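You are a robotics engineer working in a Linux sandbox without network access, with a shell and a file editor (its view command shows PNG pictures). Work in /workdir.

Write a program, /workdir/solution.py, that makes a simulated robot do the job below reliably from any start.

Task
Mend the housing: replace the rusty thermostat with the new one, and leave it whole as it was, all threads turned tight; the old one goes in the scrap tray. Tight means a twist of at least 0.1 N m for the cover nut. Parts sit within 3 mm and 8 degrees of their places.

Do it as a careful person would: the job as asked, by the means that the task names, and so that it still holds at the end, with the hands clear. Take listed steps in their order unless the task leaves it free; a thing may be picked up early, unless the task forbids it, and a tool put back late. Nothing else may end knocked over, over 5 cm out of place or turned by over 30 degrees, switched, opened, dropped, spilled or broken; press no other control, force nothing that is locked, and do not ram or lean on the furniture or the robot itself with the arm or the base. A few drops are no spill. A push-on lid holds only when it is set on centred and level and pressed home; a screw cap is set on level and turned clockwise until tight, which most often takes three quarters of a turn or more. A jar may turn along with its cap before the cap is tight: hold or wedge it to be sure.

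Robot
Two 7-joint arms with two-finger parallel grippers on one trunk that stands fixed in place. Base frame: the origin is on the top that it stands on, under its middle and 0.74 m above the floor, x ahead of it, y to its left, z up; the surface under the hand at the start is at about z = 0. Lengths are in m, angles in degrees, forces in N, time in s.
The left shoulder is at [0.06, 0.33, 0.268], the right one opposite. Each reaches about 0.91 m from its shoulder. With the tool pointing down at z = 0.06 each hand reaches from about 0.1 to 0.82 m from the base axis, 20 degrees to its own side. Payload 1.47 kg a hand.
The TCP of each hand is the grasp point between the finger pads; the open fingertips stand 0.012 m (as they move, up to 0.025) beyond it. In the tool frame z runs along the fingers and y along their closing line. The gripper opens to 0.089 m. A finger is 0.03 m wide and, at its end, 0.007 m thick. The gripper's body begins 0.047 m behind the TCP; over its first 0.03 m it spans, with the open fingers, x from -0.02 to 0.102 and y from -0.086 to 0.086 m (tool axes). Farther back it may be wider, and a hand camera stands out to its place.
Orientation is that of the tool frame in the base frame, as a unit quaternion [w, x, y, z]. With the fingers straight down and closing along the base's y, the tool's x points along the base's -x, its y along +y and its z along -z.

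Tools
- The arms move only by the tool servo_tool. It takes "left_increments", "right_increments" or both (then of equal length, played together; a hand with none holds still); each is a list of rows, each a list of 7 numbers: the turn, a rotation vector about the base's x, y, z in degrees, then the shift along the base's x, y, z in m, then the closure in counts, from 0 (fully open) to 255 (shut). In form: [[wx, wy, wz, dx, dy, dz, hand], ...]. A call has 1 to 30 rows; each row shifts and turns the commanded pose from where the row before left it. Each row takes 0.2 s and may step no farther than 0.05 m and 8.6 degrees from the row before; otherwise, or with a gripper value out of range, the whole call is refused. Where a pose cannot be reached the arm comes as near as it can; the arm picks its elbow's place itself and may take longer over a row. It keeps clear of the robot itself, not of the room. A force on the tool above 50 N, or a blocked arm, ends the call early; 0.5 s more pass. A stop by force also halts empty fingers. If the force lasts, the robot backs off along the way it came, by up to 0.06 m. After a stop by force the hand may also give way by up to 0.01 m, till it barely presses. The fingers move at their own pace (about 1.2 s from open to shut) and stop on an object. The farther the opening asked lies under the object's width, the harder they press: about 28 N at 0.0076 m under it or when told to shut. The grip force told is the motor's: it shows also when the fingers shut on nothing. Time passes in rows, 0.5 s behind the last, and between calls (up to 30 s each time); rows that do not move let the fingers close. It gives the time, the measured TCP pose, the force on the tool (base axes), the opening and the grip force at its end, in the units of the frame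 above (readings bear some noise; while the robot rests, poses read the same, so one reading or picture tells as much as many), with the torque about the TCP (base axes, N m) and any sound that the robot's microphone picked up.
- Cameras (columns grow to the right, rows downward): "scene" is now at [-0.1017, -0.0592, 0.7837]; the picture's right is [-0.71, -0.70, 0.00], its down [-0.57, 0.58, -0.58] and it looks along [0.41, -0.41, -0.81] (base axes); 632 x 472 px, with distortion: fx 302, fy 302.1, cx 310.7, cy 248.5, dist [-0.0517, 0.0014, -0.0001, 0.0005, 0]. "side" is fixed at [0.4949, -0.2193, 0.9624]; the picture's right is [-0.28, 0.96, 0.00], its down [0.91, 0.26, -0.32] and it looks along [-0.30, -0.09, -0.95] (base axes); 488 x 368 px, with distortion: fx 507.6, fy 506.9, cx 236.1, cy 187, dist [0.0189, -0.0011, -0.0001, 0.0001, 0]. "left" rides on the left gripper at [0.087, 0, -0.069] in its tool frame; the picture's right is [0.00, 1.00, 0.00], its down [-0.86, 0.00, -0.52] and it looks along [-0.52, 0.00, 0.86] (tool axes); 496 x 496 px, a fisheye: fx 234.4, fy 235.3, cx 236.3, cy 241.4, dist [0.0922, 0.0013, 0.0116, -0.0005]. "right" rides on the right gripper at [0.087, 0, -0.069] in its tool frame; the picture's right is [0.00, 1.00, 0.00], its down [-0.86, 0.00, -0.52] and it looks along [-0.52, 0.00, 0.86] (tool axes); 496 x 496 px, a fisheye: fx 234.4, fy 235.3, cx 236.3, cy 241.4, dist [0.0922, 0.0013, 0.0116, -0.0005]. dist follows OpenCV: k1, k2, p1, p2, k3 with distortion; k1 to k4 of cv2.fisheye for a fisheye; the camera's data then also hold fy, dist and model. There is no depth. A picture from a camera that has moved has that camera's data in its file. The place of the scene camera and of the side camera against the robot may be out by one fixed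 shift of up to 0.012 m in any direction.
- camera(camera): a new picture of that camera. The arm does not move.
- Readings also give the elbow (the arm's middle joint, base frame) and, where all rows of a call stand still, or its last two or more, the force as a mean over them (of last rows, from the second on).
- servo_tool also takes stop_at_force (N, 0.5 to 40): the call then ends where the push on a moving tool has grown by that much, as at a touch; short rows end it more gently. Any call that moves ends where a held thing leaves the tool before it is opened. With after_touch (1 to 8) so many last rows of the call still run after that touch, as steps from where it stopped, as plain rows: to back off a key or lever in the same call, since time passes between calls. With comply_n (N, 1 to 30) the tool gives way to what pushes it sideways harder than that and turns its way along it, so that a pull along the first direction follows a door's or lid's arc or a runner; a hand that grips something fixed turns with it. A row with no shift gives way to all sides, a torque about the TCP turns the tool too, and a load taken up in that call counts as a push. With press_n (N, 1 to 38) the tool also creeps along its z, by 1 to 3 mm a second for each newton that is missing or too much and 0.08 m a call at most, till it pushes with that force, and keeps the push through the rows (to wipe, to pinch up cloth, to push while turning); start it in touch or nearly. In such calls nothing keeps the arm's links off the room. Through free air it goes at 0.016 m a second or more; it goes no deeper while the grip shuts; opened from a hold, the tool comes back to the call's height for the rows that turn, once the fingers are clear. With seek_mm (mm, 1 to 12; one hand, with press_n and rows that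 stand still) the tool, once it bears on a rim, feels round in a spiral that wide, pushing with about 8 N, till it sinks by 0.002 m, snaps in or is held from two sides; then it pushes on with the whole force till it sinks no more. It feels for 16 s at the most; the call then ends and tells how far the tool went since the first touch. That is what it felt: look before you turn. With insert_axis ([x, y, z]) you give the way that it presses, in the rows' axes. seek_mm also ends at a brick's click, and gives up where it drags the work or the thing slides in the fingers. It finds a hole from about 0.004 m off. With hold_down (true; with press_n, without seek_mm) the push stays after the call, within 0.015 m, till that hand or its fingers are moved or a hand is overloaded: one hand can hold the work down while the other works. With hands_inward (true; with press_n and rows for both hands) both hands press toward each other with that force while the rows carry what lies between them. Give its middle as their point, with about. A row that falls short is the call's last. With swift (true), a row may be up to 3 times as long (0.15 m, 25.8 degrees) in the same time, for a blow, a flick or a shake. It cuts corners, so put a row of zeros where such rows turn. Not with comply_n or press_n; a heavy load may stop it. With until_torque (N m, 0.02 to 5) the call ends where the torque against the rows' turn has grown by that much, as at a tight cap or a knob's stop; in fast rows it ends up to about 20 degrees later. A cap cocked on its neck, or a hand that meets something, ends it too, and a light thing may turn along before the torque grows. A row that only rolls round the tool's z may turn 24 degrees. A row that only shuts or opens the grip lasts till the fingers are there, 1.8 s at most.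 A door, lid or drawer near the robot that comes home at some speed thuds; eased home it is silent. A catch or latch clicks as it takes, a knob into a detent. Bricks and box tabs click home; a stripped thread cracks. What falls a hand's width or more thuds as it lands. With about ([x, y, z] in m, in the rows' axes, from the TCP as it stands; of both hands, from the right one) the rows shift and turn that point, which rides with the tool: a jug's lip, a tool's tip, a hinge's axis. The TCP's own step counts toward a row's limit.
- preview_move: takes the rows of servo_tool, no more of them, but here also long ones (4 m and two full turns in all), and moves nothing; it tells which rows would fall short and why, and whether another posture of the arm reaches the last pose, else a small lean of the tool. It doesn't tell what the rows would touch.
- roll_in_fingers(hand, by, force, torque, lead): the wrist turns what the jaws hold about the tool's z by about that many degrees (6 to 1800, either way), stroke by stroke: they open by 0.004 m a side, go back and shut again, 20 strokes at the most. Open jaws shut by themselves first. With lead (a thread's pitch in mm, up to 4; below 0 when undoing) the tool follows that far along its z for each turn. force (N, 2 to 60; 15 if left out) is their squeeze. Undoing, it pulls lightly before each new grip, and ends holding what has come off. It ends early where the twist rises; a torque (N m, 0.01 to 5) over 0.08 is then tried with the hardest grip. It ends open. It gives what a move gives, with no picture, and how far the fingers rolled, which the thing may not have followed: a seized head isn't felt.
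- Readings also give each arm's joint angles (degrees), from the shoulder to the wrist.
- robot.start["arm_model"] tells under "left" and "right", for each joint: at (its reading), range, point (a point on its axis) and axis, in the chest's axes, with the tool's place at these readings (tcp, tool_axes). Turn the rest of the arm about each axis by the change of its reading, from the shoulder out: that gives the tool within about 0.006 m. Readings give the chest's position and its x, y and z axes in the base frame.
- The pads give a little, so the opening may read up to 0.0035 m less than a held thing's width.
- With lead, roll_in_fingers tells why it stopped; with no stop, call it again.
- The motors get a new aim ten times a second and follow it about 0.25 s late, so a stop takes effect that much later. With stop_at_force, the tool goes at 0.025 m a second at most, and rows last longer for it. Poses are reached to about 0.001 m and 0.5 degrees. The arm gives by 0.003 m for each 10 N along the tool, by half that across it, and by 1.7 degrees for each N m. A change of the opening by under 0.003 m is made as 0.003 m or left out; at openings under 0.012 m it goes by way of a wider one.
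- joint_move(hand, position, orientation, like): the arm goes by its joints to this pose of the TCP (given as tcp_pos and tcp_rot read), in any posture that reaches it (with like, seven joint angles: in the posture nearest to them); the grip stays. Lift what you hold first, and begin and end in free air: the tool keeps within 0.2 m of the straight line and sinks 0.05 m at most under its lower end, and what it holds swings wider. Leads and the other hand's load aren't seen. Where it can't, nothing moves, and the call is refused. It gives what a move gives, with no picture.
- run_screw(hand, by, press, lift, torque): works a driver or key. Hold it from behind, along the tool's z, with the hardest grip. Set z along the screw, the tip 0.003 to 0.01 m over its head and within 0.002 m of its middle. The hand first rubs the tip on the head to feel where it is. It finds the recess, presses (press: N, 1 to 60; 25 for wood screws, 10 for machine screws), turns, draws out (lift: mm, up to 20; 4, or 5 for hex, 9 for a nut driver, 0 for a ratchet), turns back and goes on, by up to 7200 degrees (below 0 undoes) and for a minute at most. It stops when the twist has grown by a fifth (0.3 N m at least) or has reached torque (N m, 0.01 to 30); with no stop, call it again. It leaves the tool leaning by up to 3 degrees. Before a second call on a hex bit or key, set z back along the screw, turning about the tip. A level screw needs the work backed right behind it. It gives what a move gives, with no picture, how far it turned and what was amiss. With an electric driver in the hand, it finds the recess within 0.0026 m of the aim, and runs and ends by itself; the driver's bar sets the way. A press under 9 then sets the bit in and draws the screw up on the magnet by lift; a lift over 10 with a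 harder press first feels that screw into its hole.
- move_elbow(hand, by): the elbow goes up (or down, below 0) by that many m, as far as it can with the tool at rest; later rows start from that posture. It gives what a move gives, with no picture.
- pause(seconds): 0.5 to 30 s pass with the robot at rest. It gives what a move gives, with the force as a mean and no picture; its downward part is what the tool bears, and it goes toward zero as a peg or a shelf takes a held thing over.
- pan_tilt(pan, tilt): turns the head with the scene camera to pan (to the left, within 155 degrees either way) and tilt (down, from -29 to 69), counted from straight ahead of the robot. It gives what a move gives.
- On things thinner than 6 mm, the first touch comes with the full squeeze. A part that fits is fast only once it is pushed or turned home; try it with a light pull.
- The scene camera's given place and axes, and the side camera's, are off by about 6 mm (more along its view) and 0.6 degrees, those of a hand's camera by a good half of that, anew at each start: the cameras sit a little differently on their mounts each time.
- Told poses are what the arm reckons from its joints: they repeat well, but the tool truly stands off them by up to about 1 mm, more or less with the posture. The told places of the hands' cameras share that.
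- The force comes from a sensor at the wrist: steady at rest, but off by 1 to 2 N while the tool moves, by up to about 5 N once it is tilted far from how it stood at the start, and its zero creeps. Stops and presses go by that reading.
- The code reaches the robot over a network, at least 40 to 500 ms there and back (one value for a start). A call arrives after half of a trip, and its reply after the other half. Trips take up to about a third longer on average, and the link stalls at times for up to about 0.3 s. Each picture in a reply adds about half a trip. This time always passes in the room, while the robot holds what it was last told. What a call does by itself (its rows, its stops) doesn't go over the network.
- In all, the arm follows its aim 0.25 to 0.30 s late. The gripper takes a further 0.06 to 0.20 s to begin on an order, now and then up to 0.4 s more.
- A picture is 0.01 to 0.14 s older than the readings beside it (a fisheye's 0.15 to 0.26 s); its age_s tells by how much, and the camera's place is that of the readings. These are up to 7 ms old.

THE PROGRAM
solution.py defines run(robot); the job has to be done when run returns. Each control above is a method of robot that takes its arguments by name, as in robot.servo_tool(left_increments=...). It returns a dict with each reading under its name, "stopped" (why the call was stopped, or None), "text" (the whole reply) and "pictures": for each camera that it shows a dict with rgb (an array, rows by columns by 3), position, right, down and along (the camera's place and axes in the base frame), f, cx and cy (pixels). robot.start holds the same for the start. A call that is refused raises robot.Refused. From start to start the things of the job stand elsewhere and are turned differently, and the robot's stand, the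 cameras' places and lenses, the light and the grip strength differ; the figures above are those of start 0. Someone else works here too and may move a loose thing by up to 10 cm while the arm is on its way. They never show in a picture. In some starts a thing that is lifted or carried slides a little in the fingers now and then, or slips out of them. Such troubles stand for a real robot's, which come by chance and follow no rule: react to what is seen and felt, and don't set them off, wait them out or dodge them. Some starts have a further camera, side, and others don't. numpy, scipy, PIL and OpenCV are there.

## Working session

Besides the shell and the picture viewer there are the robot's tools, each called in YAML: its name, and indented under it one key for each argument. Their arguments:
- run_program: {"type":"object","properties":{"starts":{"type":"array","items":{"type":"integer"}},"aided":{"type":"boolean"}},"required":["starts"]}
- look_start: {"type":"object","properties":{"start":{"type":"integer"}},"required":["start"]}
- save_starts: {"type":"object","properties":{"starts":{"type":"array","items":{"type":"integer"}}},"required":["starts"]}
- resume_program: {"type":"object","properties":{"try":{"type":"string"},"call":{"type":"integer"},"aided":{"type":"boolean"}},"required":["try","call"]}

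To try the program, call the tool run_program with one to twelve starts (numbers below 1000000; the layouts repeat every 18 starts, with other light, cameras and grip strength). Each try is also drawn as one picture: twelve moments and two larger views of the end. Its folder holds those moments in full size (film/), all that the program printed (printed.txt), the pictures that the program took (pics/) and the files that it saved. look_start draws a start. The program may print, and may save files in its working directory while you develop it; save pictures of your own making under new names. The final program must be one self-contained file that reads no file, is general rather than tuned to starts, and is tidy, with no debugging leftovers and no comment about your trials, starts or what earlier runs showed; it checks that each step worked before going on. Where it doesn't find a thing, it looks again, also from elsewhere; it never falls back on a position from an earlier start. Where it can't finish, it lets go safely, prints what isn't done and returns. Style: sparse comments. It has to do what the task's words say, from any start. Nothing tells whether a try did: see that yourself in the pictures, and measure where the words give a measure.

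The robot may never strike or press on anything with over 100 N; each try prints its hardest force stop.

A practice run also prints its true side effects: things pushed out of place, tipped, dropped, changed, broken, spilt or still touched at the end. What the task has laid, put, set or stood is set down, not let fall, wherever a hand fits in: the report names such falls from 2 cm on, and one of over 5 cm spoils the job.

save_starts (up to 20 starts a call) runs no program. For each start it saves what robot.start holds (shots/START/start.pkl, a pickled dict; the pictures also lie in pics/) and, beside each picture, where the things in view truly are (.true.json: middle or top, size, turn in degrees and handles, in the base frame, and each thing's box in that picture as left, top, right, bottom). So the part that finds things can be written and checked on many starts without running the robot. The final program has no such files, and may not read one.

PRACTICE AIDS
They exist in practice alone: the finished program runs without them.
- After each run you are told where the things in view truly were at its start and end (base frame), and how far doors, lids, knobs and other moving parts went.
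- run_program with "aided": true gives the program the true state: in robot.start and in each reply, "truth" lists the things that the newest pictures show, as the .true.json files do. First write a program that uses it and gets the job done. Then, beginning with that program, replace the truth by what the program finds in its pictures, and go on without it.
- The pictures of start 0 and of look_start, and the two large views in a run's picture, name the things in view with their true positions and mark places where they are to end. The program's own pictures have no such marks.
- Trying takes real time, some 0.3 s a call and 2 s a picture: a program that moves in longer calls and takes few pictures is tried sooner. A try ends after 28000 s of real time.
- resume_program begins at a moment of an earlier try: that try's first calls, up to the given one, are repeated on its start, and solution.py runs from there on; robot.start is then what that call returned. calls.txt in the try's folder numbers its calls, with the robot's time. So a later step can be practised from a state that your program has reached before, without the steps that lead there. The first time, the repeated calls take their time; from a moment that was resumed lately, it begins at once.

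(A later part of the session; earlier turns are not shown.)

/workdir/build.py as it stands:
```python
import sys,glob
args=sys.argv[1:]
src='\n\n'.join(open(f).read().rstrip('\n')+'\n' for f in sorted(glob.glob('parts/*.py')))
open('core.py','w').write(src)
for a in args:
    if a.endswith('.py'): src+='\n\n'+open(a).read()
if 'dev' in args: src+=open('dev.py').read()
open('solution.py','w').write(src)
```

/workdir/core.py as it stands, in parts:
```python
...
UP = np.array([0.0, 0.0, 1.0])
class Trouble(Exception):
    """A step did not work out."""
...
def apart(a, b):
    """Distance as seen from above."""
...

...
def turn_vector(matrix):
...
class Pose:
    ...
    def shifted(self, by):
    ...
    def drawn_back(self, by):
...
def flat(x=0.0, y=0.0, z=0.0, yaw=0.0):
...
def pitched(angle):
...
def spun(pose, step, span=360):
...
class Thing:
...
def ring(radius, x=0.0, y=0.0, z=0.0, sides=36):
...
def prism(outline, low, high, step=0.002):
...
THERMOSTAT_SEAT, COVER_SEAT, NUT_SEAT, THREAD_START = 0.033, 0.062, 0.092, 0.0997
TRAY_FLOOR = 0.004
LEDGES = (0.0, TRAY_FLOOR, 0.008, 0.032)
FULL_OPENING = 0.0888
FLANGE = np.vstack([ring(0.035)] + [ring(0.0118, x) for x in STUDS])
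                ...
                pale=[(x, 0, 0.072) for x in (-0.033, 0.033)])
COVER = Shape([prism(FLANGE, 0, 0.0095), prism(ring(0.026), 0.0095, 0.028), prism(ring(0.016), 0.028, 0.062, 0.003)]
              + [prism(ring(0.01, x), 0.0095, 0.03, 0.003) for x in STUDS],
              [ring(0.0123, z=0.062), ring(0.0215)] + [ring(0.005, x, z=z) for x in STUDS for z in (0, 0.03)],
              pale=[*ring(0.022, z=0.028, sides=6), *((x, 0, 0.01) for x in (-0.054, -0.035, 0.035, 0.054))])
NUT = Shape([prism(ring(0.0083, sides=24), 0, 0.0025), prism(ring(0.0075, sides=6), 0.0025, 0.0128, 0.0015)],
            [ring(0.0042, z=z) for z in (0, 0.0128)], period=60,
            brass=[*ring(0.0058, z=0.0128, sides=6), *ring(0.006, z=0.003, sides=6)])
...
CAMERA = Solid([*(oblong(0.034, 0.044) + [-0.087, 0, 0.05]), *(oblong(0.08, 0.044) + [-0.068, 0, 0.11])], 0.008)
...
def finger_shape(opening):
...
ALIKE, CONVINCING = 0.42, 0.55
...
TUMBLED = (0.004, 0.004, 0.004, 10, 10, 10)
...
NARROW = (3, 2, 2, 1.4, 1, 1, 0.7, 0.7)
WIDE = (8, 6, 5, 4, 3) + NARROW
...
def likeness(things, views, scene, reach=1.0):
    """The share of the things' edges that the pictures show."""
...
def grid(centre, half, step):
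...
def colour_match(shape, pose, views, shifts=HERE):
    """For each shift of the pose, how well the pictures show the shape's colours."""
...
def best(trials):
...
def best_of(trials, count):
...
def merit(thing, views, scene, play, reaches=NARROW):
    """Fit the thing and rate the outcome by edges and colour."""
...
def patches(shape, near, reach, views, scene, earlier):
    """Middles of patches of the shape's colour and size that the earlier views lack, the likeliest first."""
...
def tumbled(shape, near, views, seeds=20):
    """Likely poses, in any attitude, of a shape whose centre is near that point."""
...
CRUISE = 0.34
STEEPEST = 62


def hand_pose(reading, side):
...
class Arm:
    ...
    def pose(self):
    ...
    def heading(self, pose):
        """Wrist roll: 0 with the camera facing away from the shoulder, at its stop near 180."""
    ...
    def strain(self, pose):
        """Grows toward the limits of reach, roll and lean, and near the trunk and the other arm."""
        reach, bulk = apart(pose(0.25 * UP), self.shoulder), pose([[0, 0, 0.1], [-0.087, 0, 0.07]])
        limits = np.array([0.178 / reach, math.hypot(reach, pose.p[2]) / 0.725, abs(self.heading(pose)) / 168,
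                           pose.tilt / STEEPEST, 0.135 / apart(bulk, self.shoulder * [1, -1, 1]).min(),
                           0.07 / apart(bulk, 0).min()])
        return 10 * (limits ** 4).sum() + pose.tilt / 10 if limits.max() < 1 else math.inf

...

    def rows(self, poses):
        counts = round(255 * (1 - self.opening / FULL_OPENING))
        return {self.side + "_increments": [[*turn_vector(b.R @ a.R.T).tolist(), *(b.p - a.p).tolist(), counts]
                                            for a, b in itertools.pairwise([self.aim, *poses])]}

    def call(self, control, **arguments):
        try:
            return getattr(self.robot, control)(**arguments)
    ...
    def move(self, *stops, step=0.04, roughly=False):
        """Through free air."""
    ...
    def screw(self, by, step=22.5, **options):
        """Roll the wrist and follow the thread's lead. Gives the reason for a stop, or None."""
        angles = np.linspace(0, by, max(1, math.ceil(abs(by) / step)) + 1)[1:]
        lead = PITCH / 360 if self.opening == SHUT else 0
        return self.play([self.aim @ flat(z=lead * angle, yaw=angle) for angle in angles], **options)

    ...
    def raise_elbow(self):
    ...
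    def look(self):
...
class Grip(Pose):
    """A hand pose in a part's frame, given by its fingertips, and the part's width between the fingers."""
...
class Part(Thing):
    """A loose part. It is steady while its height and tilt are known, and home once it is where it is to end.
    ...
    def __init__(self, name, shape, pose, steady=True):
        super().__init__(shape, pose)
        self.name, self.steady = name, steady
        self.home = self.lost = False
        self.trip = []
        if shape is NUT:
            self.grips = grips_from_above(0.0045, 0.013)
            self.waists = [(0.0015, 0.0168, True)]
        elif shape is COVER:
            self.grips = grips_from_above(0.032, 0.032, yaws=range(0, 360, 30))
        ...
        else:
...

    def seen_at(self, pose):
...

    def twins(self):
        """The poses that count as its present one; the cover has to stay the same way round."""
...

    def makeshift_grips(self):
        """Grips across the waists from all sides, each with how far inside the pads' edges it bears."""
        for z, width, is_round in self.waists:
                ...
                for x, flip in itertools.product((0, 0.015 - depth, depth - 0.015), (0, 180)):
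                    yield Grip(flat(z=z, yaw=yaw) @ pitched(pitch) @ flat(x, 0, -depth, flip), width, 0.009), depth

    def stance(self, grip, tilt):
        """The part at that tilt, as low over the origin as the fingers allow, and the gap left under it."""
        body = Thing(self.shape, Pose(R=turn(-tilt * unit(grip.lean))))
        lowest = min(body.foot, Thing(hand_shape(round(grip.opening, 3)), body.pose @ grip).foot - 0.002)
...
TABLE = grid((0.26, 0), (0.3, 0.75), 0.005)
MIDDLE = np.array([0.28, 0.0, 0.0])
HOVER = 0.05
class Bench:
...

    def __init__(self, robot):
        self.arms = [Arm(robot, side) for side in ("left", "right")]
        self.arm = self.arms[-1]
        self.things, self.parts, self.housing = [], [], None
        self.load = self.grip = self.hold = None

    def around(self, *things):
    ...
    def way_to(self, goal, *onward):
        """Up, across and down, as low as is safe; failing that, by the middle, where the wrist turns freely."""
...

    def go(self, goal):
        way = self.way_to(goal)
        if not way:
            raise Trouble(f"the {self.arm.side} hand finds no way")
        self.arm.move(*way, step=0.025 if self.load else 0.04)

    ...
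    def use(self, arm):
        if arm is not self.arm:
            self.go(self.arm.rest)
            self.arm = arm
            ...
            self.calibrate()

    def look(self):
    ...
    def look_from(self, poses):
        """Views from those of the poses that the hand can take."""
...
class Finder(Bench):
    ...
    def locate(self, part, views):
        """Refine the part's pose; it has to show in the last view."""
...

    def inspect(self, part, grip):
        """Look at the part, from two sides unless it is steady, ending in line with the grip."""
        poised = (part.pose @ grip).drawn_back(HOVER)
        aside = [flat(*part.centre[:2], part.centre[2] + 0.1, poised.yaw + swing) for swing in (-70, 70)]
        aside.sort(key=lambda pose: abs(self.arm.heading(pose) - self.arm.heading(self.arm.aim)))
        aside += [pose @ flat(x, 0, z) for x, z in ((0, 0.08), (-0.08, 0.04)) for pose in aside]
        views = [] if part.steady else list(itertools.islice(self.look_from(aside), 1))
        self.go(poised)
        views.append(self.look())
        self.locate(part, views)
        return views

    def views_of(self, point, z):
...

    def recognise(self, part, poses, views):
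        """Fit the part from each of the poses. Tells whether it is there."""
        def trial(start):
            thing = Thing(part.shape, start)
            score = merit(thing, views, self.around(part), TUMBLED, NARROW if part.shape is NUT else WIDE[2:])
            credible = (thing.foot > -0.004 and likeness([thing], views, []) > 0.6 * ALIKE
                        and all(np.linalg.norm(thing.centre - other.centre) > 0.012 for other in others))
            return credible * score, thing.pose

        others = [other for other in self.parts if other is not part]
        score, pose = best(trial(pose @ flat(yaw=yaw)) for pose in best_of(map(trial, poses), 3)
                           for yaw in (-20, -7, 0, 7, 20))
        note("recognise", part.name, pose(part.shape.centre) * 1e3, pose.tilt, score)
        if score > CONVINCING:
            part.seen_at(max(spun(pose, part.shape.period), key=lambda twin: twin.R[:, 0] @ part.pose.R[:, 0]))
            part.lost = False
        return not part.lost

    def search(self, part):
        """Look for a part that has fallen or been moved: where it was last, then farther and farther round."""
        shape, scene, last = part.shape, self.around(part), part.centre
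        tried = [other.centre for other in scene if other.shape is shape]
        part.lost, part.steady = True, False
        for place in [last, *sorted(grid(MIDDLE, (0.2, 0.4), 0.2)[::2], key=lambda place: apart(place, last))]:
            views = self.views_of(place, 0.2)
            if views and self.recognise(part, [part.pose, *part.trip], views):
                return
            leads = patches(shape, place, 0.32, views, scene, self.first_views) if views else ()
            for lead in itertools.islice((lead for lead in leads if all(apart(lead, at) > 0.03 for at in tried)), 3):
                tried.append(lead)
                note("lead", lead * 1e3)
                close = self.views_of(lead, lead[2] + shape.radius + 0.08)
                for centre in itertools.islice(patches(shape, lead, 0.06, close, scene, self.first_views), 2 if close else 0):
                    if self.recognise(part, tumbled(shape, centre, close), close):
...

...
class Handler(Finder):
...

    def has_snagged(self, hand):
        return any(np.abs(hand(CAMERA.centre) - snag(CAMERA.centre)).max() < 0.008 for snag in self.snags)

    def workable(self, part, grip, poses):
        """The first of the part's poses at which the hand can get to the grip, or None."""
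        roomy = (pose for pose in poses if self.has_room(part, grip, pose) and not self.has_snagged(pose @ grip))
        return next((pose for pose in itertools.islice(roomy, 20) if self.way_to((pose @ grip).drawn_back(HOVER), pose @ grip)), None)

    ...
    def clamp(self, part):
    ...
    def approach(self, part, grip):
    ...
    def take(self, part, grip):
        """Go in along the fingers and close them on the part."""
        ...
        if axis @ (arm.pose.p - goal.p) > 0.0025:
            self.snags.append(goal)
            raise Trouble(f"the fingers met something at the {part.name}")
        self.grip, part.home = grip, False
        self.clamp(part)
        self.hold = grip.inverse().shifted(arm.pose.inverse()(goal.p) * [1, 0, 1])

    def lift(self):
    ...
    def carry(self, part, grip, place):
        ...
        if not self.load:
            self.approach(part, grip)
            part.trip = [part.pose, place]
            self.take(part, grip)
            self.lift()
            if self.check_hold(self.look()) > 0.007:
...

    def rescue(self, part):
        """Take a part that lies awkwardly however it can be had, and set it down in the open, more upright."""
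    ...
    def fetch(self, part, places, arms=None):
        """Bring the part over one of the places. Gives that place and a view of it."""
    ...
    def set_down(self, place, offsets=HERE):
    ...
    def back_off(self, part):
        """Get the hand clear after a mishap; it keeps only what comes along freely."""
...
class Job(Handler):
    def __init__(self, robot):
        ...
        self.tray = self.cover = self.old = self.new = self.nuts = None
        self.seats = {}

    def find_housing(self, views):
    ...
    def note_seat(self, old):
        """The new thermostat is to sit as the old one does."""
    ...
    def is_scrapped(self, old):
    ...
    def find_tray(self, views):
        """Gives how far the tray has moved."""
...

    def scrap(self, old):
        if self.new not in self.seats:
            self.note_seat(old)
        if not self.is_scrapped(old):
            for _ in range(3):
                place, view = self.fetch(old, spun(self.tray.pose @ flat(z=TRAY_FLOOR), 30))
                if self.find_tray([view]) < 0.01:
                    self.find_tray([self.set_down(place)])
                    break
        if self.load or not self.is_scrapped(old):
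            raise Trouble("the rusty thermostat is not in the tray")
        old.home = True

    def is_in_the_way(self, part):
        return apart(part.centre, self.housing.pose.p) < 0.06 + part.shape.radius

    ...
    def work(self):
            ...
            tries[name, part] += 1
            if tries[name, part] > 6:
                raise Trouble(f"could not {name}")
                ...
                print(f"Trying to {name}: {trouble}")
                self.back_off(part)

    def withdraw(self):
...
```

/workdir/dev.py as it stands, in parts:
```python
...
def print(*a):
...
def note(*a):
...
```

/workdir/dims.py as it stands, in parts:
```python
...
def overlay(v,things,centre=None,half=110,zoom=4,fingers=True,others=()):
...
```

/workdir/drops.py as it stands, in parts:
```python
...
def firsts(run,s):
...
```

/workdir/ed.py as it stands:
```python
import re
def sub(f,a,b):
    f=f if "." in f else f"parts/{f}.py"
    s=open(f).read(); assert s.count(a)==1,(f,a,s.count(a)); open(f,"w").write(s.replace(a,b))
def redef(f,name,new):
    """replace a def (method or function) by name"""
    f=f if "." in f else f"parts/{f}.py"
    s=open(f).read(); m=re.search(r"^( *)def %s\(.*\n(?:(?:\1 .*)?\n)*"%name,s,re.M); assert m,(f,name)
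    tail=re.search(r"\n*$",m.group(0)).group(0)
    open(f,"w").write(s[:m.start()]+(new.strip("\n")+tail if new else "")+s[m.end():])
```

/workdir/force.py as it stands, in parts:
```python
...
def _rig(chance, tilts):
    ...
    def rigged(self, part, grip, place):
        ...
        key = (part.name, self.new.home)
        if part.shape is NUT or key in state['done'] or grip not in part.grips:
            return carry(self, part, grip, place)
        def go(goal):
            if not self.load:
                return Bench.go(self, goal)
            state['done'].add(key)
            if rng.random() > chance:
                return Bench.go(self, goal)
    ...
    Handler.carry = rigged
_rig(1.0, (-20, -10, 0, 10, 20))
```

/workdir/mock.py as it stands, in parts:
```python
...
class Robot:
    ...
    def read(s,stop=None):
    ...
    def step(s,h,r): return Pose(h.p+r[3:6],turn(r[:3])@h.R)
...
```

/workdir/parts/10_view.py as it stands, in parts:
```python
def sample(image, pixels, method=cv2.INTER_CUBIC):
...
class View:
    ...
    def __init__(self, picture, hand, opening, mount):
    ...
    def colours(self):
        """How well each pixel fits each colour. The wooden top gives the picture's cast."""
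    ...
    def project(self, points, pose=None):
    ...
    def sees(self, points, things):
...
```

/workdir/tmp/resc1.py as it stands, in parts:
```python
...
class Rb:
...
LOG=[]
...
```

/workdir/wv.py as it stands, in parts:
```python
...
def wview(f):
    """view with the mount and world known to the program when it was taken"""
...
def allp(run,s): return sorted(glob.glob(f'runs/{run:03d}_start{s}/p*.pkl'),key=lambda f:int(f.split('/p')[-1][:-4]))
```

```bash
cd /workdir && awk '/^845 /{on=1} /^899 /{on=0} on' runs/023_start110/log.txt | grep -v 'preview\|pause' | sed "s/{'until_torque': 0.08}//; s/{'stop_at_force': /sf/" | cut -c1-190
```

```text
846 camera right
>> locate nut [260.67  28.85 105.47] yaw -6.714 tilt 0.0 moved [-0.08  0.08  0.  ] alike 0.621 col [0.6]
>> nut on stud [48.08  0.08 99.07] -366.717
847 servo r n1 g186  t 1586.0 [0.2612, 0.0281, 0.1572] yaw -6.7 tilt 0.1 F [-0.6, 0.0, 0.0] Tz 0.01 w 0.0244 0.0 j [57, -6, 4, 136, 0, 50, -113] 
848 servo r n2 g186  t 1587.2 [0.2603, 0.0284, 0.157] yaw -6.5 tilt 0.1 F [-0.5, 0.0, 0.0] Tz 0.02 w 0.0244 0.1 j [57, -6, 4, 136, 0, 50, -113] 
849 servo r n2 g186  t 1588.5 [0.2604, 0.0297, 0.1566] yaw -6.5 tilt 0.1 F [-0.3, 0.1, 0.2] Tz 0.01 w 0.0244 0.1 j [57, -6, 4, 136, 0, 50, -113] 
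850 servo r n2 g186  t 1589.8 [0.2617, 0.0293, 0.1574] yaw -7.1 tilt 0.4 F [-0.6, 0.0, 0.1] Tz 0.01 w 0.0244 0.2 j [56, -6, 4, 136, 1, 50, -113] 
851 servo r n11 g186 sf5} t 1592.8 [0.2611, 0.029, 0.1266] yaw -7.0 tilt 0.4 F [-0.6, 0.2, 0.1] Tz 0.01 w 0.0244 0.1 j [56, -2, 4, 138, 1, 45, -113] 
852 servo r n1 g255  t 1594.7 [0.2612, 0.0283, 0.1266] yaw -7.1 tilt 0.3 F [-1.4, -2.6, 1.3] Tz 0.0 w 0.0133 27.8 j [56, -2, 4, 138, 1, 45, -113] 
      T nut (0.26, 0.028, 0.106) -98.0 0
854 servo r n8 g255  t 1598.9 [0.2595, 0.0284, 0.126] yaw 173.2 tilt 0.3 F [-5.7, -2.7, 3.9] Tz 0.01 w 0.0129 28.2 j [49, -2, 12, 138, 1, 45, 67] 
      T nut (0.26, 0.028, 0.105) 83.0 0
855 servo r n1 g186  t 1600.8 [0.2594, 0.0283, 0.1259] yaw 173.2 tilt 0.3 F [-0.4, 0.0, 0.1] Tz 0.0 w 0.0244 0.0 j [49, -2, 12, 138, 1, 45, 67] 
856 servo r n8 g186  t 1603.2 [0.2607, 0.029, 0.1254] yaw -6.5 tilt 0.1 F [-0.4, 0.1, 0.0] Tz 0.01 w 0.0244 0.1 j [51, -2, 10, 138, 1, 44, -113] 
857 servo r n1 g255  t 1604.9 [0.2611, 0.0283, 0.1259] yaw -6.7 tilt 0.2 F [-0.8, -2.5, 2.1] Tz 0.03 w 0.0129 28.6 j [51, -2, 10, 138, 1, 45, -113] 
859 servo r n8 g255  t 1609.7 [0.2594, 0.0286, 0.1251] yaw 173.3 tilt 0.4 F [-5.7, -3.1, 4.3] Tz 0.02 w 0.0129 27.8 j [44, -2, 16, 138, 1, 45, 67] 
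      T nut (0.26, 0.028, 0.104) -97.0 0
860 servo r n1 g186  t 1611.6 [0.2593, 0.0285, 0.125] yaw 173.3 tilt 0.3 F [-0.5, 0.0, -0.1] Tz 0.01 w 0.0244 0.2 j [44, -2, 16, 138, 1, 45, 67] 
861 servo r n8 g186  t 1614.0 [0.2606, 0.0289, 0.1245] yaw -6.7 tilt 0.2 F [-0.4, 0.0, 0.1] Tz 0.02 w 0.0244 0.1 j [46, -2, 14, 138, 1, 44, -113] 
862 servo r n1 g255  t 1615.7 [0.2606, 0.0284, 0.1252] yaw -6.8 tilt 0.3 F [-1.1, -2.8, 2.5] Tz -0.01 w 0.0129 27.5 j [46, -2, 14, 138, 1, 45, -113] 
864 servo r n8 g255  t 1620.3 [0.2596, 0.0285, 0.1246] yaw 173.3 tilt 0.1 F [-3.9, -3.1, 3.6] Tz 0.01 w 0.0133 28.0 j [41, -2, 20, 138, 1, 44, 66] 
      T nut (0.26, 0.028, 0.104) 84.0 0
865 servo r n1 g186  t 1622.0 [0.2596, 0.0284, 0.1245] yaw 173.0 tilt 0.2 F [-0.5, 0.0, -0.1] Tz 0.01 w 0.0244 0.1 j [41, -2, 20, 138, 1, 44, 67] 
      T nut (0.26, 0.028, 0.104) 83.0 0
866 servo r n8 g186  t 1624.4 [0.261, 0.0288, 0.1237] yaw -6.7 tilt 0.1 F [-0.5, 0.1, 0.1] Tz 0.0 w 0.0244 0.1 j [43, -2, 17, 138, 1, 44, -114] 
867 servo r n1 g255  t 1626.1 [0.2612, 0.0283, 0.1246] yaw -6.9 tilt 0.2 F [-1.2, -2.7, 2.8] Tz -0.01 w 0.0129 27.7 j [43, -2, 17, 138, 1, 44, -113] 
869 servo r n8 g255  t 1631.0 [0.2593, 0.0285, 0.1239] yaw 173.6 tilt 0.3 F [-5.6, -3.1, 4.2] Tz 0.01 w 0.0129 27.9 j [38, -2, 23, 138, 1, 44, 66] 
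      T nut (0.26, 0.028, 0.103) -96.0 0
870 servo r n1 g186  t 1632.9 [0.2593, 0.0284, 0.1239] yaw 173.3 tilt 0.3 F [-0.4, 0.0, 0.0] Tz 0.01 w 0.0244 0.1 j [38, -2, 23, 138, 2, 44, 66] 
871 servo r n8 g186  t 1635.4 [0.2611, 0.0288, 0.1228] yaw -6.7 tilt 0.3 F [-0.5, 0.1, 0.0] Tz 0.01 w 0.0244 0.0 j [41, -2, 20, 138, 1, 44, -114] 
872 servo r n1 g255  t 1636.8 [0.2611, 0.0283, 0.1237] yaw -6.8 tilt 0.2 F [-1.2, -1.9, 2.9] Tz 0.02 w 0.0129 28.1 j [41, -2, 20, 138, 1, 44, -114] 
      T nut (0.26, 0.028, 0.103) -97.0 0
874 servo r n8 g255  t 1641.0 [0.2593, 0.0287, 0.1234] yaw 173.3 tilt 0.4 F [-5.5, -3.4, 4.4] Tz 0.02 w 0.0129 28.1 j [36, -2, 25, 138, 2, 44, 66] 
      T nut (0.26, 0.028, 0.103) 83.0 0
875 servo r n1 g186  t 1642.9 [0.2593, 0.0287, 0.1233] yaw 173.3 tilt 0.4 F [-0.5, 0.0, 0.0] Tz 0.01 w 0.0244 0.0 j [36, -2, 25, 138, 2, 44, 66] 
876 servo r n8 g186  t 1645.4 [0.2612, 0.0286, 0.1218] yaw -6.7 tilt 0.2 F [-0.6, 0.2, 0.1] Tz 0.01 w 0.0244 0.0 j [39, -2, 22, 138, 1, 44, -114] 
877 servo r n1 g255  t 1647.0 [0.2616, 0.0283, 0.1232] yaw -6.8 tilt 0.2 F [-1.0, -2.3, 3.1] Tz 0.03 w 0.0129 27.8 j [39, -2, 22, 138, 1, 44, -114] 
879 servo r n8 g255  t 1650.8 [0.2592, 0.0288, 0.1225] yaw 173.3 tilt 0.4 F [-5.1, -3.3, 4.1] Tz 0.02 w 0.0129 27.8 j [34, -2, 26, 138, 2, 44, 66] 
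      T nut (0.26, 0.028, 0.102) -97.0 0
880 servo r n1 g186  t 1652.7 [0.2592, 0.0288, 0.1224] yaw 173.3 tilt 0.4 F [-0.5, 0.0, -0.1] Tz 0.01 w 0.0244 0.1 j [34, -2, 26, 138, 2, 44, 66] 
881 servo r n8 g186  t 1655.3 [0.2613, 0.0288, 0.1211] yaw -6.8 tilt 0.0 F [-0.5, 0.0, -0.1] Tz 0.02 w 0.0244 0.1 j [38, -2, 23, 138, 1, 44, -113] 
882 servo r n1 g255  t 1657.0 [0.2614, 0.0284, 0.1227] yaw -6.8 tilt 0.1 F [-1.1, -2.7, 3.9] Tz 0.02 w 0.0129 27.9 j [38, -2, 23, 138, 1, 44, -114] 
884 servo r n8 g255  t 1661.6 [0.2592, 0.0285, 0.122] yaw 173.3 tilt 0.4 F [-6.2, -2.7, 4.3] Tz 0.01 w 0.0129 27.8 j [33, -2, 28, 138, 2, 44, 66] 
      T nut (0.26, 0.028, 0.101) 83.0 0
885 servo r n1 g186  t 1663.5 [0.2592, 0.0285, 0.1219] yaw 173.3 tilt 0.5 F [-0.5, 0.2, -0.1] Tz 0.01 w 0.0244 0.0 j [33, -2, 28, 138, 2, 44, 66] 
886 servo r n8 g186  t 1666.0 [0.2611, 0.0286, 0.1201] yaw -6.7 tilt 0.2 F [-0.5, 0.1, -0.1] Tz 0.02 w 0.0244 0.0 j [36, -2, 24, 138, 1, 44, -113] 
887 servo r n1 g255  t 1667.6 [0.2615, 0.0284, 0.1216] yaw -6.9 tilt 0.2 F [-1.3, -2.2, 4.2] Tz 0.03 w 0.0129 27.8 j [36, -2, 24, 138, 1, 44, -113] 
889 servo r n8 g255  t 1671.9 [0.259, 0.0288, 0.1214] yaw 173.3 tilt 0.3 F [-6.1, -4.3, 6.8] Tz 0.01 w 0.0129 27.8 j [33, -2, 28, 138, 2, 44, 66] 
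      T nut (0.26, 0.028, 0.101) -97.0 0
890 servo r n1 g186  t 1673.8 [0.2589, 0.0287, 0.1213] yaw 173.3 tilt 0.3 F [-0.4, -0.1, 0.1] Tz 0.01 w 0.0244 0.1 j [33, -2, 28, 138, 2, 44, 66] 
891 servo r n8 g186  t 1676.2 [0.2613, 0.0288, 0.1199] yaw -6.7 tilt 0.4 F [-0.4, 0.1, 0.0] Tz 0.0 w 0.0244 0.0 j [36, -2, 25, 138, 2, 43, -114] 
892 servo r n1 g255  t 1677.9 [0.2613, 0.0284, 0.1213] yaw -6.8 tilt 0.2 F [-1.2, -3.2, 4.5] Tz 0.02 w 0.0129 27.8 j [36, -2, 25, 138, 2, 44, -114] 
894 servo r n8 g255  t 1682.8 [0.2593, 0.0286, 0.1207] yaw 173.3 tilt 0.4 F [-6.3, -4.0, 6.9] Tz 0.02 w 0.0129 27.6 j [32, -2, 29, 138, 2, 44, 66] 
      T nut (0.26, 0.028, 0.1) 83.0 0
895 servo r n1 g186  t 1684.5 [0.2593, 0.0285, 0.1206] yaw 173.3 tilt 0.5 F [-0.3, 0.0, 0.1] Tz 0.01 w 0.0244 0.0 j [32, -2, 29, 138, 2, 44, 66] 
896 servo r n8 g186  t 1687.0 [0.2616, 0.0288, 0.1185] yaw -6.8 tilt 0.2 F [-0.3, 0.1, 0.0] Tz 0.02 w 0.0244 0.1 j [35, -2, 26, 138, 1, 43, -113] 
897 servo r n1 g255  t 1688.7 [0.2614, 0.0284, 0.1184] yaw -7.0 tilt 0.3 F [-0.5, -2.3, 0.2] Tz 0.0 w 0.017 28.3 j [35, -2, 26, 138, 1, 43, -113] 
>> TROUBLE the fingers did not get hold of the nut
## Trying to put a nut back on and turn it tight: the fingers did not get hold of the nut
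```

```bash
cd /workdir && cat > drift.py <<'E'
import re,glob,sys,numpy as np
out=[]
for run in sys.argv[1:]:
  for f in sorted(glob.glob(f'runs/{int(run):03d}_start*/log.txt')):
    z0=None
    for l in open(f):
        if m:=re.match(r'>> nut on stud \[(.*?)\]',l): z0=float(m[1].split()[2]); E=[];XY=[];out.append((f[5:-8],z0,E,XY)); z=z0; sg=1 if step.startswith('take') else -1; yaw=None
        elif l.startswith('>> STEP'): step=l[8:]; z0=None
        elif l.startswith('>>'): z0=None
        elif z0 and (m:=re.match(r'\d+ servo . n(\d+) g(\d+) (.*?)t [\d.]+ (\[.*?\]) yaw (\S+)',l)):
            p=np.array(eval(m[4]))*1e3
            if m[1]=='1' and m[2]=='255' and g!='255': E.append(last[2]-z-27.86); XY.append(np.hypot(*(p-last)[:2]))
            if m[2]=='255' and int(m[1])>4 and 'stop' not in m[3]: z+=sg*1.25*(120 if m[1] in('6','15') else 180)/360
            last=p; g=m[2]
for f,z0,E,XY in sorted((o for o in out if o[2]),key=lambda o:min(o[2]))[:8]: print(f,z0,np.round(E,1))
for f,z0,E,XY in sorted((o for o in out if o[2]),key=lambda o:-max(o[2]))[:4]: print(f,z0,np.round(E,1))
A=np.concatenate([o[2] for o in out]); print(len(A),np.percentile(A,[0,1,10,50,90,99,100]).round(2),np.percentile(np.concatenate([o[3] for o in out]),[50,90,100]).round(2))
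E
python3 drift.py 22 23
```

```text
023_start110 99.07 [-0.3 -0.9 -1.2 -1.4 -1.6 -2.  -2.1 -2.5 -2.  -2.8]
022_start103 99.07 [-0.5 -0.9 -0.9 -1.4 -1.4 -2.1 -1.5 -2.1 -2.2 -2.7 -2.6]
022_start102 99.07 [-1.1 -1.2 -1.2 -1.7 -1.4 -2.3 -2.2 -2.6 -2.4 -2.6 -2.6 -2.2]
022_start100 99.07 [-0.7 -0.8 -1.2 -1.8 -1.7 -1.9 -2.1 -2.2 -2.2 -2.3 -2.5]
022_start100 99.07 [-0.7 -0.7 -0.9 -1.  -0.9 -1.  -1.  -2.  -2.  -2.1 -2.5 -1.2]
022_start106 99.07 [-0.6 -0.6 -0.6 -1.1 -1.3 -1.7 -1.6 -1.7 -2.  -1.9 -2.5 -1.7]
022_start106 99.07 [-0.8 -0.8 -1.1 -1.1 -0.9 -1.7 -1.8 -2.3 -2.3 -2.2 -2.5]
022_start14 99.07 [-0.7 -0.7 -0.4 -1.2 -0.9 -0.7 -1.7 -1.7 -1.7 -1.3 -2.5]
023_start114 92.0 [ 1.1  1.6  0.5  1.   1.   1.4  1.8  2.3  2.   2.9  2.3  2.5 -0.2]
023_start113 92.0 [ 0.   0.5  1.1  0.8  0.9  1.2  1.7  1.4  1.3  1.8  2.4  2.8 -0.2]
023_start119 92.0 [ 0.2  0.2  0.4  1.1  0.9  1.3  0.9  1.8  1.9  2.   2.1  2.7 -0.1]
023_start118 92.0 [ 0.5  0.2  1.   1.3  1.3  1.1  2.   1.9  2.6  2.   2.4  2.3 -1.2]
1013 [-2.8  -2.48 -1.4   0.11  1.72  2.47  2.91] [0.3  0.71 1.61]
```

```bash
cd /workdir && sed -n '854,857p' runs/023_start110/calls.txt | cut -c1-600; grep -n "round" mock.py | head
```

```text
854 1598.9 s servo_tool
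855 1600.8 s servo_tool
856 1603.2 s servo_tool
857 1604.9 s servo_tool
85:        r=dict(time=round(s.t,1),stopped=stop,text=stop or 'time',truth=[dict(name=NAME[id(o.shape)],centre=o.centre.round(4).tolist(),yaw=round(o.pose.yaw),tilt=round(o.pose.tilt)) for o in parts+[tray]])
88:            r.update({k+'_tcp_pos':h.p.round(4).tolist(),k+'_tcp_rot':[w,x,y,z],k+'_grip_width':round(s.w[k],4),k+'_finger_force':0,k+'_ft_force':[0,0,0],k+'_joint angles':[],
89:              k+'_wrist_torque':[0,0,round(max(0,min(.28,(.092-s.held[k][0].pose.p[2])/PITCH*360*.04)),2) if s.held[k] and onstud(s.held[k][0]) else 0]})
139:            hand=Thing(hand_shape(round(s.w[k],3)),h)
169:print('MOCK',seed,EV,'OK' if all(ok) else ('FAIL',ok,H.p,tray.pose.p,new.pose.p),'t',round(R.t))
```

```bash
cd /workdir && cp -r parts tmp/parts_023 && python3 - <<'E'
from ed import *
redef('30_arm','rows','''    def rows(self, poses):
        """Shifts are whole tenths of a millimetre, so that no rounding adds up."""
        counts = round(255 * (1 - self.opening / FULL_OPENING))
        steps = (np.append(turn_vector(b.R @ a.R.T), b.p.round(4) - a.p.round(4))
                 for a, b in itertools.pairwise([self.aim, *poses]))
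        return {self.side + "_increments": [[*step.tolist(), counts] for step in steps]}
''')
sub('30_arm','[self.aim @ flat(z=lead * angle, yaw=angle) for angle in angles]','[self.aim.shifted(lead * angle * UP) @ flat(yaw=angle) for angle in angles]')
sub('30_arm','''        return 10 * (limits ** 4).sum() + pose.tilt / 10 if limits.max() < 1 else math.inf''','''        if limits.max() >= 1 or pose.p[0] < REARMOST:
            return math.inf
        return 10 * (limits ** 4).sum() + pose.tilt / 10''')
sub('30_arm','STEEPEST = 62\n','STEEPEST = 62\nREARMOST = -0.05\n')
sub('50_bench','''    def go(self, goal):
        way = self.way_to(goal)
        if not way:
            raise Trouble(f"the {self.arm.side} hand finds no way")
        self.arm.move(*way, step=0.025 if self.load else 0.04)''','''    def go(self, goal, roughly=False):
        way = self.way_to(goal)
        if not way:
            self.arm.raise_elbow()
            way = self.way_to(goal)
        if not way:
            raise Trouble(f"the {self.arm.side} hand finds no way")
        self.arm.move(*way, step=0.025 if self.load else 0.04, roughly=roughly)''')
sub('50_bench','self.go(self.arm.rest)','self.go(self.arm.rest, roughly=True)')
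sub('70_job','self.go(self.arm.rest)','self.go(self.arm.rest, roughly=True)')
# parts
sub('40_parts','        self.trip = []\n','        self.trip, self.views, self.snags = [], [], []\n')
sub('40_parts','''    def twins(self):''','''    def has_snagged(self, hand):
        return any(np.abs(hand(CAMERA.centre) - snag(CAMERA.centre)).max() < 0.008 for snag in self.snags)

    def twins(self):''')
sub('60_handler','''    def __init__(self, robot):
        super().__init__(robot)
        self.snags = []

''','')
sub('60_handler','''    def has_snagged(self, hand):
        return any(np.abs(hand(CAMERA.centre) - snag(CAMERA.centre)).max() < 0.008 for snag in self.snags)

''','')
sub('60_handler','not self.has_snagged(','not part.has_snagged(')
sub('60_handler','            self.snags.append(goal)\n','')
sub('60_handler','''            self.approach(part, grip)
            part.trip = [part.pose, place]
            self.take(part, grip)
''','''            part.snags.append(part.pose @ grip)
            self.approach(part, grip)
            part.trip = [part.pose, place]
            self.take(part, grip)
''')
sub('60_handler','''        self.clamp(part)
        self.hold =''','''        self.clamp(part)
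        part.views, part.snags = [], []
        self.hold =''')
redef('55_finder','inspect','''    def inspect(self, part, grip):
        """Look at the part, from two sides unless it is steady, ending in line with the grip."""
        poised = (part.pose @ grip).drawn_back(HOVER)
        aside = [flat(*part.centre[:2], part.centre[2] + 0.1, poised.yaw + swing) for swing in (-70, 70)]
        aside.sort(key=lambda pose: abs(self.arm.heading(pose) - self.arm.heading(self.arm.aim)))
        aside += [pose @ flat(x, 0, z) for x, z in ((0, 0.08), (-0.08, 0.04)) for pose in aside]
        views = [] if part.steady else list(part.views or itertools.islice(self.look_from(aside), 1))
        self.go(poised)
        views.append(self.look())
        self.locate(part, views)
        return views
''')
redef('55_finder','recognise','''    def recognise(self, part, poses, views):
        """The best fit of the part from any of the poses, or None where it is not there."""
        def trial(start):
            thing = Thing(part.shape, start)
            score = merit(thing, views, self.around(part), TUMBLED, NARROW if part.shape is NUT else WIDE[2:])
            credible = (thing.foot > -0.004 and likeness([thing], views, []) > 0.6 * ALIKE
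                        and colour_match(part.shape, thing.pose, views)[0] > 0.2
                        and all(np.linalg.norm(thing.centre - other.centre) > 0.012 for other in others))
            return credible * score, thing.pose

        others = [other for other in self.parts if other is not part]
        starts = (pose @ flat(yaw=yaw) for pose in best_of(map(trial, poses), 3) for yaw in (-20, -7, 0, 7, 20))
        trials = [*map(trial, starts)]
        note("recognise", part.name, best(trials)[1](part.shape.centre) * 1e3, best(trials)[1].tilt, best(trials)[0])
        return best([(CONVINCING, None), *trials])[1]

    def leads(self, part):
        """Points where the part may be, near its last place first, each with a likely pose or None and its views."""
        shape, scene, last = part.shape, self.around(part), part.centre
        tried = [other.centre for other in scene if other.shape is shape and not other.lost]
        for place in [last, *sorted(grid(MIDDLE, (0.2, 0.4), 0.2)[::2], key=lambda place: apart(place, last))]:
            views = self.views_of(place, 0.2)
            if not views:
                continue
            if pose := self.recognise(part, [part.pose, *part.trip], views):
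                yield pose(shape.centre), pose, views
            fresh = (lead for lead in patches(shape, place, 0.32, views, scene, self.first_views)
                     if lead[0] > REARMOST and all(apart(lead, point) > 0.03 for point in tried))
            for lead in itertools.islice(fresh, 3):
                tried.append(lead)
                yield lead, None, views
''')
redef('55_finder','search','''    def search(self, part):
        """Look for a part that has fallen or been moved, following each lead from close by."""
        shape = part.shape
        part.lost, part.steady = True, False
        for lead, likely, wide in self.leads(part):
            note("lead", lead * 1e3, bool(likely))
            views = self.views_of(lead, lead[2] + shape.radius + 0.08) or wide
            centres = [lead] if likely else patches(shape, lead, 0.06, views, self.around(part), self.first_views)
            for centre in itertools.islice(centres, 2):
                if pose := self.recognise(part, filter(None, [likely, *tumbled(shape, centre, views)]), views):
                    part.seen_at(max(spun(pose, shape.period), key=lambda twin: twin.R[:, 0] @ part.pose.R[:, 0]))
                    part.lost, part.views = False, views
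                    return
        raise Trouble(f"the {part.name} is nowhere to be seen")
''')
redef('70_job','scrap','''    def scrap(self, old):
        """One that has fallen into the tray is set down anew, unless the fingers fail to get it there."""
        if self.new not in self.seats:
            self.note_seat(old)
        self.found_in_tray += self.is_scrapped(old)
        if self.found_in_tray < 3 or not self.is_scrapped(old):
            for _ in range(3):
                place, view = self.fetch(old, spun(self.tray.pose @ flat(z=TRAY_FLOOR), 30))
                if self.find_tray([view]) < 0.01:
                    self.find_tray([self.set_down(place)])
                    break
        if self.load or not self.is_scrapped(old):
            raise Trouble("the rusty thermostat is not in the tray")
        old.home = True
''')
sub('70_job','        self.seats = {}\n','        self.seats, self.found_in_tray = {}, 0\n')
sub('70_job','tries[name, part] > 6','tries[name, part] > 12')
sub('70_job','''                self.back_off(part)
''','''                tries[name, part] += 4 if part.lost else 0
                self.back_off(part)
''')
E
sed -i 's/def go(goal):/def go(goal, **k):/; s/Bench.go(self, goal)/Bench.go(self, goal, **k)/' force.py
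python3 build.py dev && timeout 300 python3 tmp/resc3.py
```

```text
109 [ 330.4 -104.8   25.9] 0.0 {'foot': 333, 'LEAFLET': 127, 'self': 836}
110 [378.7 -46.1  25.7] 0.0 {'foot': 336, 'LEAFLET': 124, 'self': 836}
```

View /workdir/tmp/a.png

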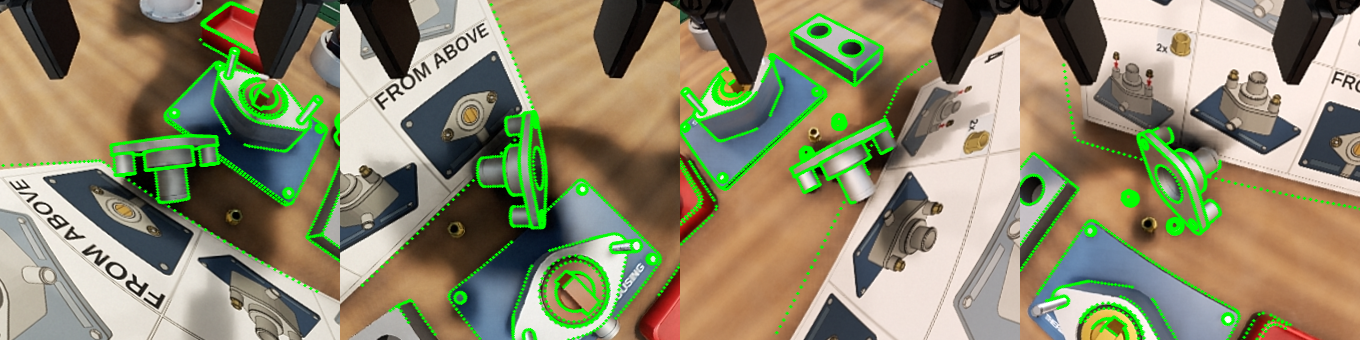

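```bash
cd /workdir && python3 - <<'E'
from ed import *
sub('40_parts','''width, 0.009), depth
''','''width, 0.009), depth
        if self.shape is COVER:
            for yaw, flip in itertools.product(range(0, 360, 5), (-90, 90)):
                yield Grip(flat(z=LIP / 2, yaw=yaw) @ pitched(90) @ flat(z=0.028, yaw=flip), LIP, 0.009), 0.004
''')
sub('40_parts','"""Grips across the waists from all sides, each','"""Grips across the waists, or the cover\'s lip, each')
sub('07_models','prism(FLANGE, 0, 0.0095), prism(ring(0.026), 0.0095, 0.028)','prism(FLANGE, 0, LIP), prism(ring(0.026), LIP, 0.028)')
sub('07_models','prism(ring(0.01, x), 0.0095, 0.03, 0.003)','prism(ring(0.01, x), LIP, 0.03, 0.003)')
sub('07_models','TRAY_FLOOR = 0.004\n','LIP, TRAY_FLOOR = 0.0095, 0.004\n')
E
python3 build.py dev; cat > tmp/resc4.py <<'E'
import sys; sys.path.insert(0,'/workdir'); sys.path.insert(0,'/workdir/tmp')
from resc1 import *
ims=[]
for run,s,kind in ((23,117,'COVER'),(23,123,'COVER')):
    v=wview(allp(run,s)[-1]); j=Job(Rb())
    j.things=[t for t in v.things if t.name!=kind]; j.housing=j.things[0]
    p=Part('c',getattr(core,kind),v.get(kind)[0].pose,False); j.parts=[p]
    for w in firsts(run,s): j.bare|=w.sees(TABLE,[])&(sample(w.colours['wood'],w.project(TABLE))>.5)
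    def use(a): j.arm=a
    j.use=use
    def carry(part,grip,place):
        ims.extend(overlay(wview(f),[Thing(finger_shape(round(grip.opening,3)),p.pose@grip)],p.centre,170,1) for f in allp(run,s)[-2:]); raise Done
    j.carry=carry
    try: j.rescue(p)
    except (Done,Trouble) as e: print(repr(e),LOG[-1])
cv2.imwrite('tmp/a.png',np.hstack(ims))
E
timeout 300 python3 tmp/resc4.py
```

```text
Done() ('rescue', 'c', 109.28535532995369, 72, 78, 35, 0, 0.0095, 45, 55)
Done() ('rescue', 'c', 109.57293001359263, 76, 78, 35, 0, 0.0095, 21, 55)
```

```bash
cd /workdir && cat > tmp/nutrec.py <<'E'
import sys; sys.path.insert(0,'/workdir'); sys.path.insert(0,'/workdir/tmp')
from resc1 import *
from nutv import starts
def two(a):
    run,s=a; fs=allp(run,s); i=next(i for i,f in enumerate(fs) if rec(f)['world']['things']); out=[]
    w=wview(fs[i+3]); vs=[wview(f) for f in fs[i:i+3]]
    if w.rec['side']!=vs[0].rec['side']: return 'skip'
    for v in vs: v.pose=v.told@w.mount
    j=Job(Rb()); j.things=[t for t in w.things if t.name!='NUT']; j.parts=[Part('nut',NUT,t.pose) for t in w.get('NUT')]
    for p in j.parts:
        for seeds in([p.pose],[p.pose,*tumbled(NUT,p.centre,vs)]):
            q=j.recognise(p,seeds,vs); l=LOG[-1]; out.append(f'{np.linalg.norm(l[2]-p.centre*1e3):.1f}mm t{l[3]:.0f} {l[4]:.2f}')
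    return f'{run}/{s} '+' | '.join(out)
if __name__=='__main__':
    with Pool(2) as p:
        for l in p.imap(two,[(r,s) for r in(22,23) for s in starts(r)]): print(l,flush=True)
E
timeout 570 python3 tmp/nutrec.py
```

```text
22/100 0.3mm t1 0.75 | 0.3mm t1 0.75 | 0.2mm t3 0.75 | 0.2mm t2 0.75
22/101 0.5mm t3 0.69 | 0.5mm t4 0.69 | 0.1mm t4 0.73 | 0.1mm t4 0.73
22/102 0.5mm t5 0.76 | 0.5mm t5 0.76 | 0.1mm t2 0.80 | 0.1mm t2 0.81
22/103 0.2mm t3 0.75 | 0.2mm t3 0.75 | 0.5mm t5 0.76 | 0.5mm t5 0.76
22/105 0.2mm t3 0.77 | 0.2mm t3 0.77 | 0.2mm t3 0.77 | 0.2mm t3 0.77
22/106 0.5mm t4 0.73 | 0.5mm t4 0.73 | 0.2mm t5 0.78 | 0.2mm t5 0.78
22/107 0.4mm t4 0.69 | 0.4mm t4 0.69 | 0.1mm t1 0.67 | 0.1mm t1 0.67
skip
22/109 0.1mm t2 0.81 | 0.0mm t2 0.81 | 0.2mm t2 0.84 | 0.2mm t2 0.84
skip
22/3 0.4mm t1 0.80 | 0.4mm t1 0.80 | 0.2mm t2 0.81 | 0.2mm t2 0.81
22/8 0.3mm t3 0.80 | 0.3mm t3 0.80 | 0.2mm t2 0.82 | 0.3mm t2 0.83
23/110 0.6mm t3 0.78 | 0.6mm t3 0.78 | 0.2mm t2 0.74 | 0.2mm t1 0.75
23/111 0.2mm t3 0.80 | 0.2mm t3 0.80 | 0.1mm t3 0.81 | 0.2mm t3 0.82
23/112 0.2mm t1 0.82 | 0.2mm t1 0.82 | 0.2mm t3 0.85 | 0.2mm t3 0.85
23/113 0.4mm t2 0.76 | 0.8mm t3 0.76 | 0.2mm t3 0.78 | 0.2mm t3 0.79
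23/114 0.7mm t2 0.73 | 0.7mm t2 0.73 | 0.6mm t2 0.77 | 0.6mm t2 0.77
23/115 0.4mm t2 0.76 | 0.4mm t2 0.76 | 0.5mm t3 0.74 | 0.5mm t3 0.74
23/116 0.3mm t2 0.79 | 0.3mm t2 0.79 | 0.2mm t3 0.77 | 0.5mm t4 0.78
23/117 0.3mm t3 0.85 | 0.3mm t3 0.85 | 0.2mm t3 0.83 | 0.2mm t3 0.83
23/118 0.4mm t1 0.81 | 0.4mm t1 0.81 | 0.2mm t3 0.83 | 0.2mm t3 0.83
23/119 0.4mm t2 0.80 | 0.2mm t1 0.80 | 0.3mm t2 0.84 | 0.3mm t2 0.84
23/121 0.3mm t2 0.77 | 0.3mm t2 0.77 | 0.4mm t5 0.70 | 0.4mm t5 0.70
23/123 0.3mm t2 0.83 | 0.3mm t2 0.83 | 0.2mm t1 0.86 | 0.2mm t1 0.87
```

```bash
cd /workdir && cat mk.sh; timeout 560 ./mk.sh "1" "2 drop3:1 drop4:2" "3 drop5:1 drop7:1" "4 drop4:0 drop6:2" 2>&1 | tail -30 | cut -c1-200
```

```text
#!/bin/bash
# mk.sh "seed events" "seed events" ... : mock runs, two at a time (seeds must differ)
printf '%s\n' "$@" | xargs -P2 -I{} bash -c 'a="{}"; s=${a%% *}; o=$(timeout 280 python3 mock.py $a 2>&1 | tail -${N:-8}); echo "--- $a"; echo "$o" | cut -c1-170; grep -E ">> rescue|^REAL" tmp/mock$s/log.txt | tail -${N:-8}'
--- 1
The thermostat is replaced and the housing is closed tight.
MOCK 1 [] OK t 724
REAL 34 CPU 34
--- 3 drop5:1 drop7:1
Trying to seat the new thermostat: the held thing left the tool
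Trying to seat the new thermostat: the held thing left the tool
The thermostat is replaced and the housing is closed tight.
MOCK 3 ['drop5:1', 'drop7:1'] OK t 1030
>> rescue new thermostat 66.342 1830 2 0 0 0.053 31 35
>> rescue new thermostat 65.822 1623 2 0 0 0.053 31 35
REAL 136 CPU 134
--- 2 drop3:1 drop4:2
Trying to take the cover off: the held thing left the tool
Trying to put the rusty thermostat in the scrap tray: the held thing left the tool
The thermostat is replaced and the housing is closed tight.
MOCK 2 ['drop3:1', 'drop4:2'] OK t 968
>> rescue rusty thermostat 125.161 770 52 35 0 0.053 40 50
>> rescue rusty thermostat 65.905 1754 2 0 0 0.053 34 35
>> rescue cover 106.851 121 64 35 0 0.032 29 50
REAL 192 CPU 190
--- 4 drop4:0 drop6:2
Trying to put the rusty thermostat in the scrap tray: the held thing left the tool
Trying to seat the new thermostat: the held thing left the tool
The thermostat is replaced and the housing is closed tight.
MOCK 4 ['drop4:0', 'drop6:2'] OK t 951
>> rescue new thermostat 125.005 917 72 35 5 0.031 35 60
>> rescue new thermostat 65.728 1478 2 0 0 0.053 31 35
REAL 134 CPU 134
```

```bash
cd /workdir && python3 - <<'E'
s=open('force.py').read()
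s=s.replace("if part.shape is NUT or key in","if key in").replace("if rng.random() > chance:","if rng.random() > (0.25 if part.shape is NUT else chance):").replace("_rig(1.0,","_rig(0.8,")
open('force.py','w').write(s)
E
python3 build.py force.py dev; (timeout 1200 python3 surv.py 20 22 > tmp/surv.txt 2>&1 &)
```

```text
(no output)
```

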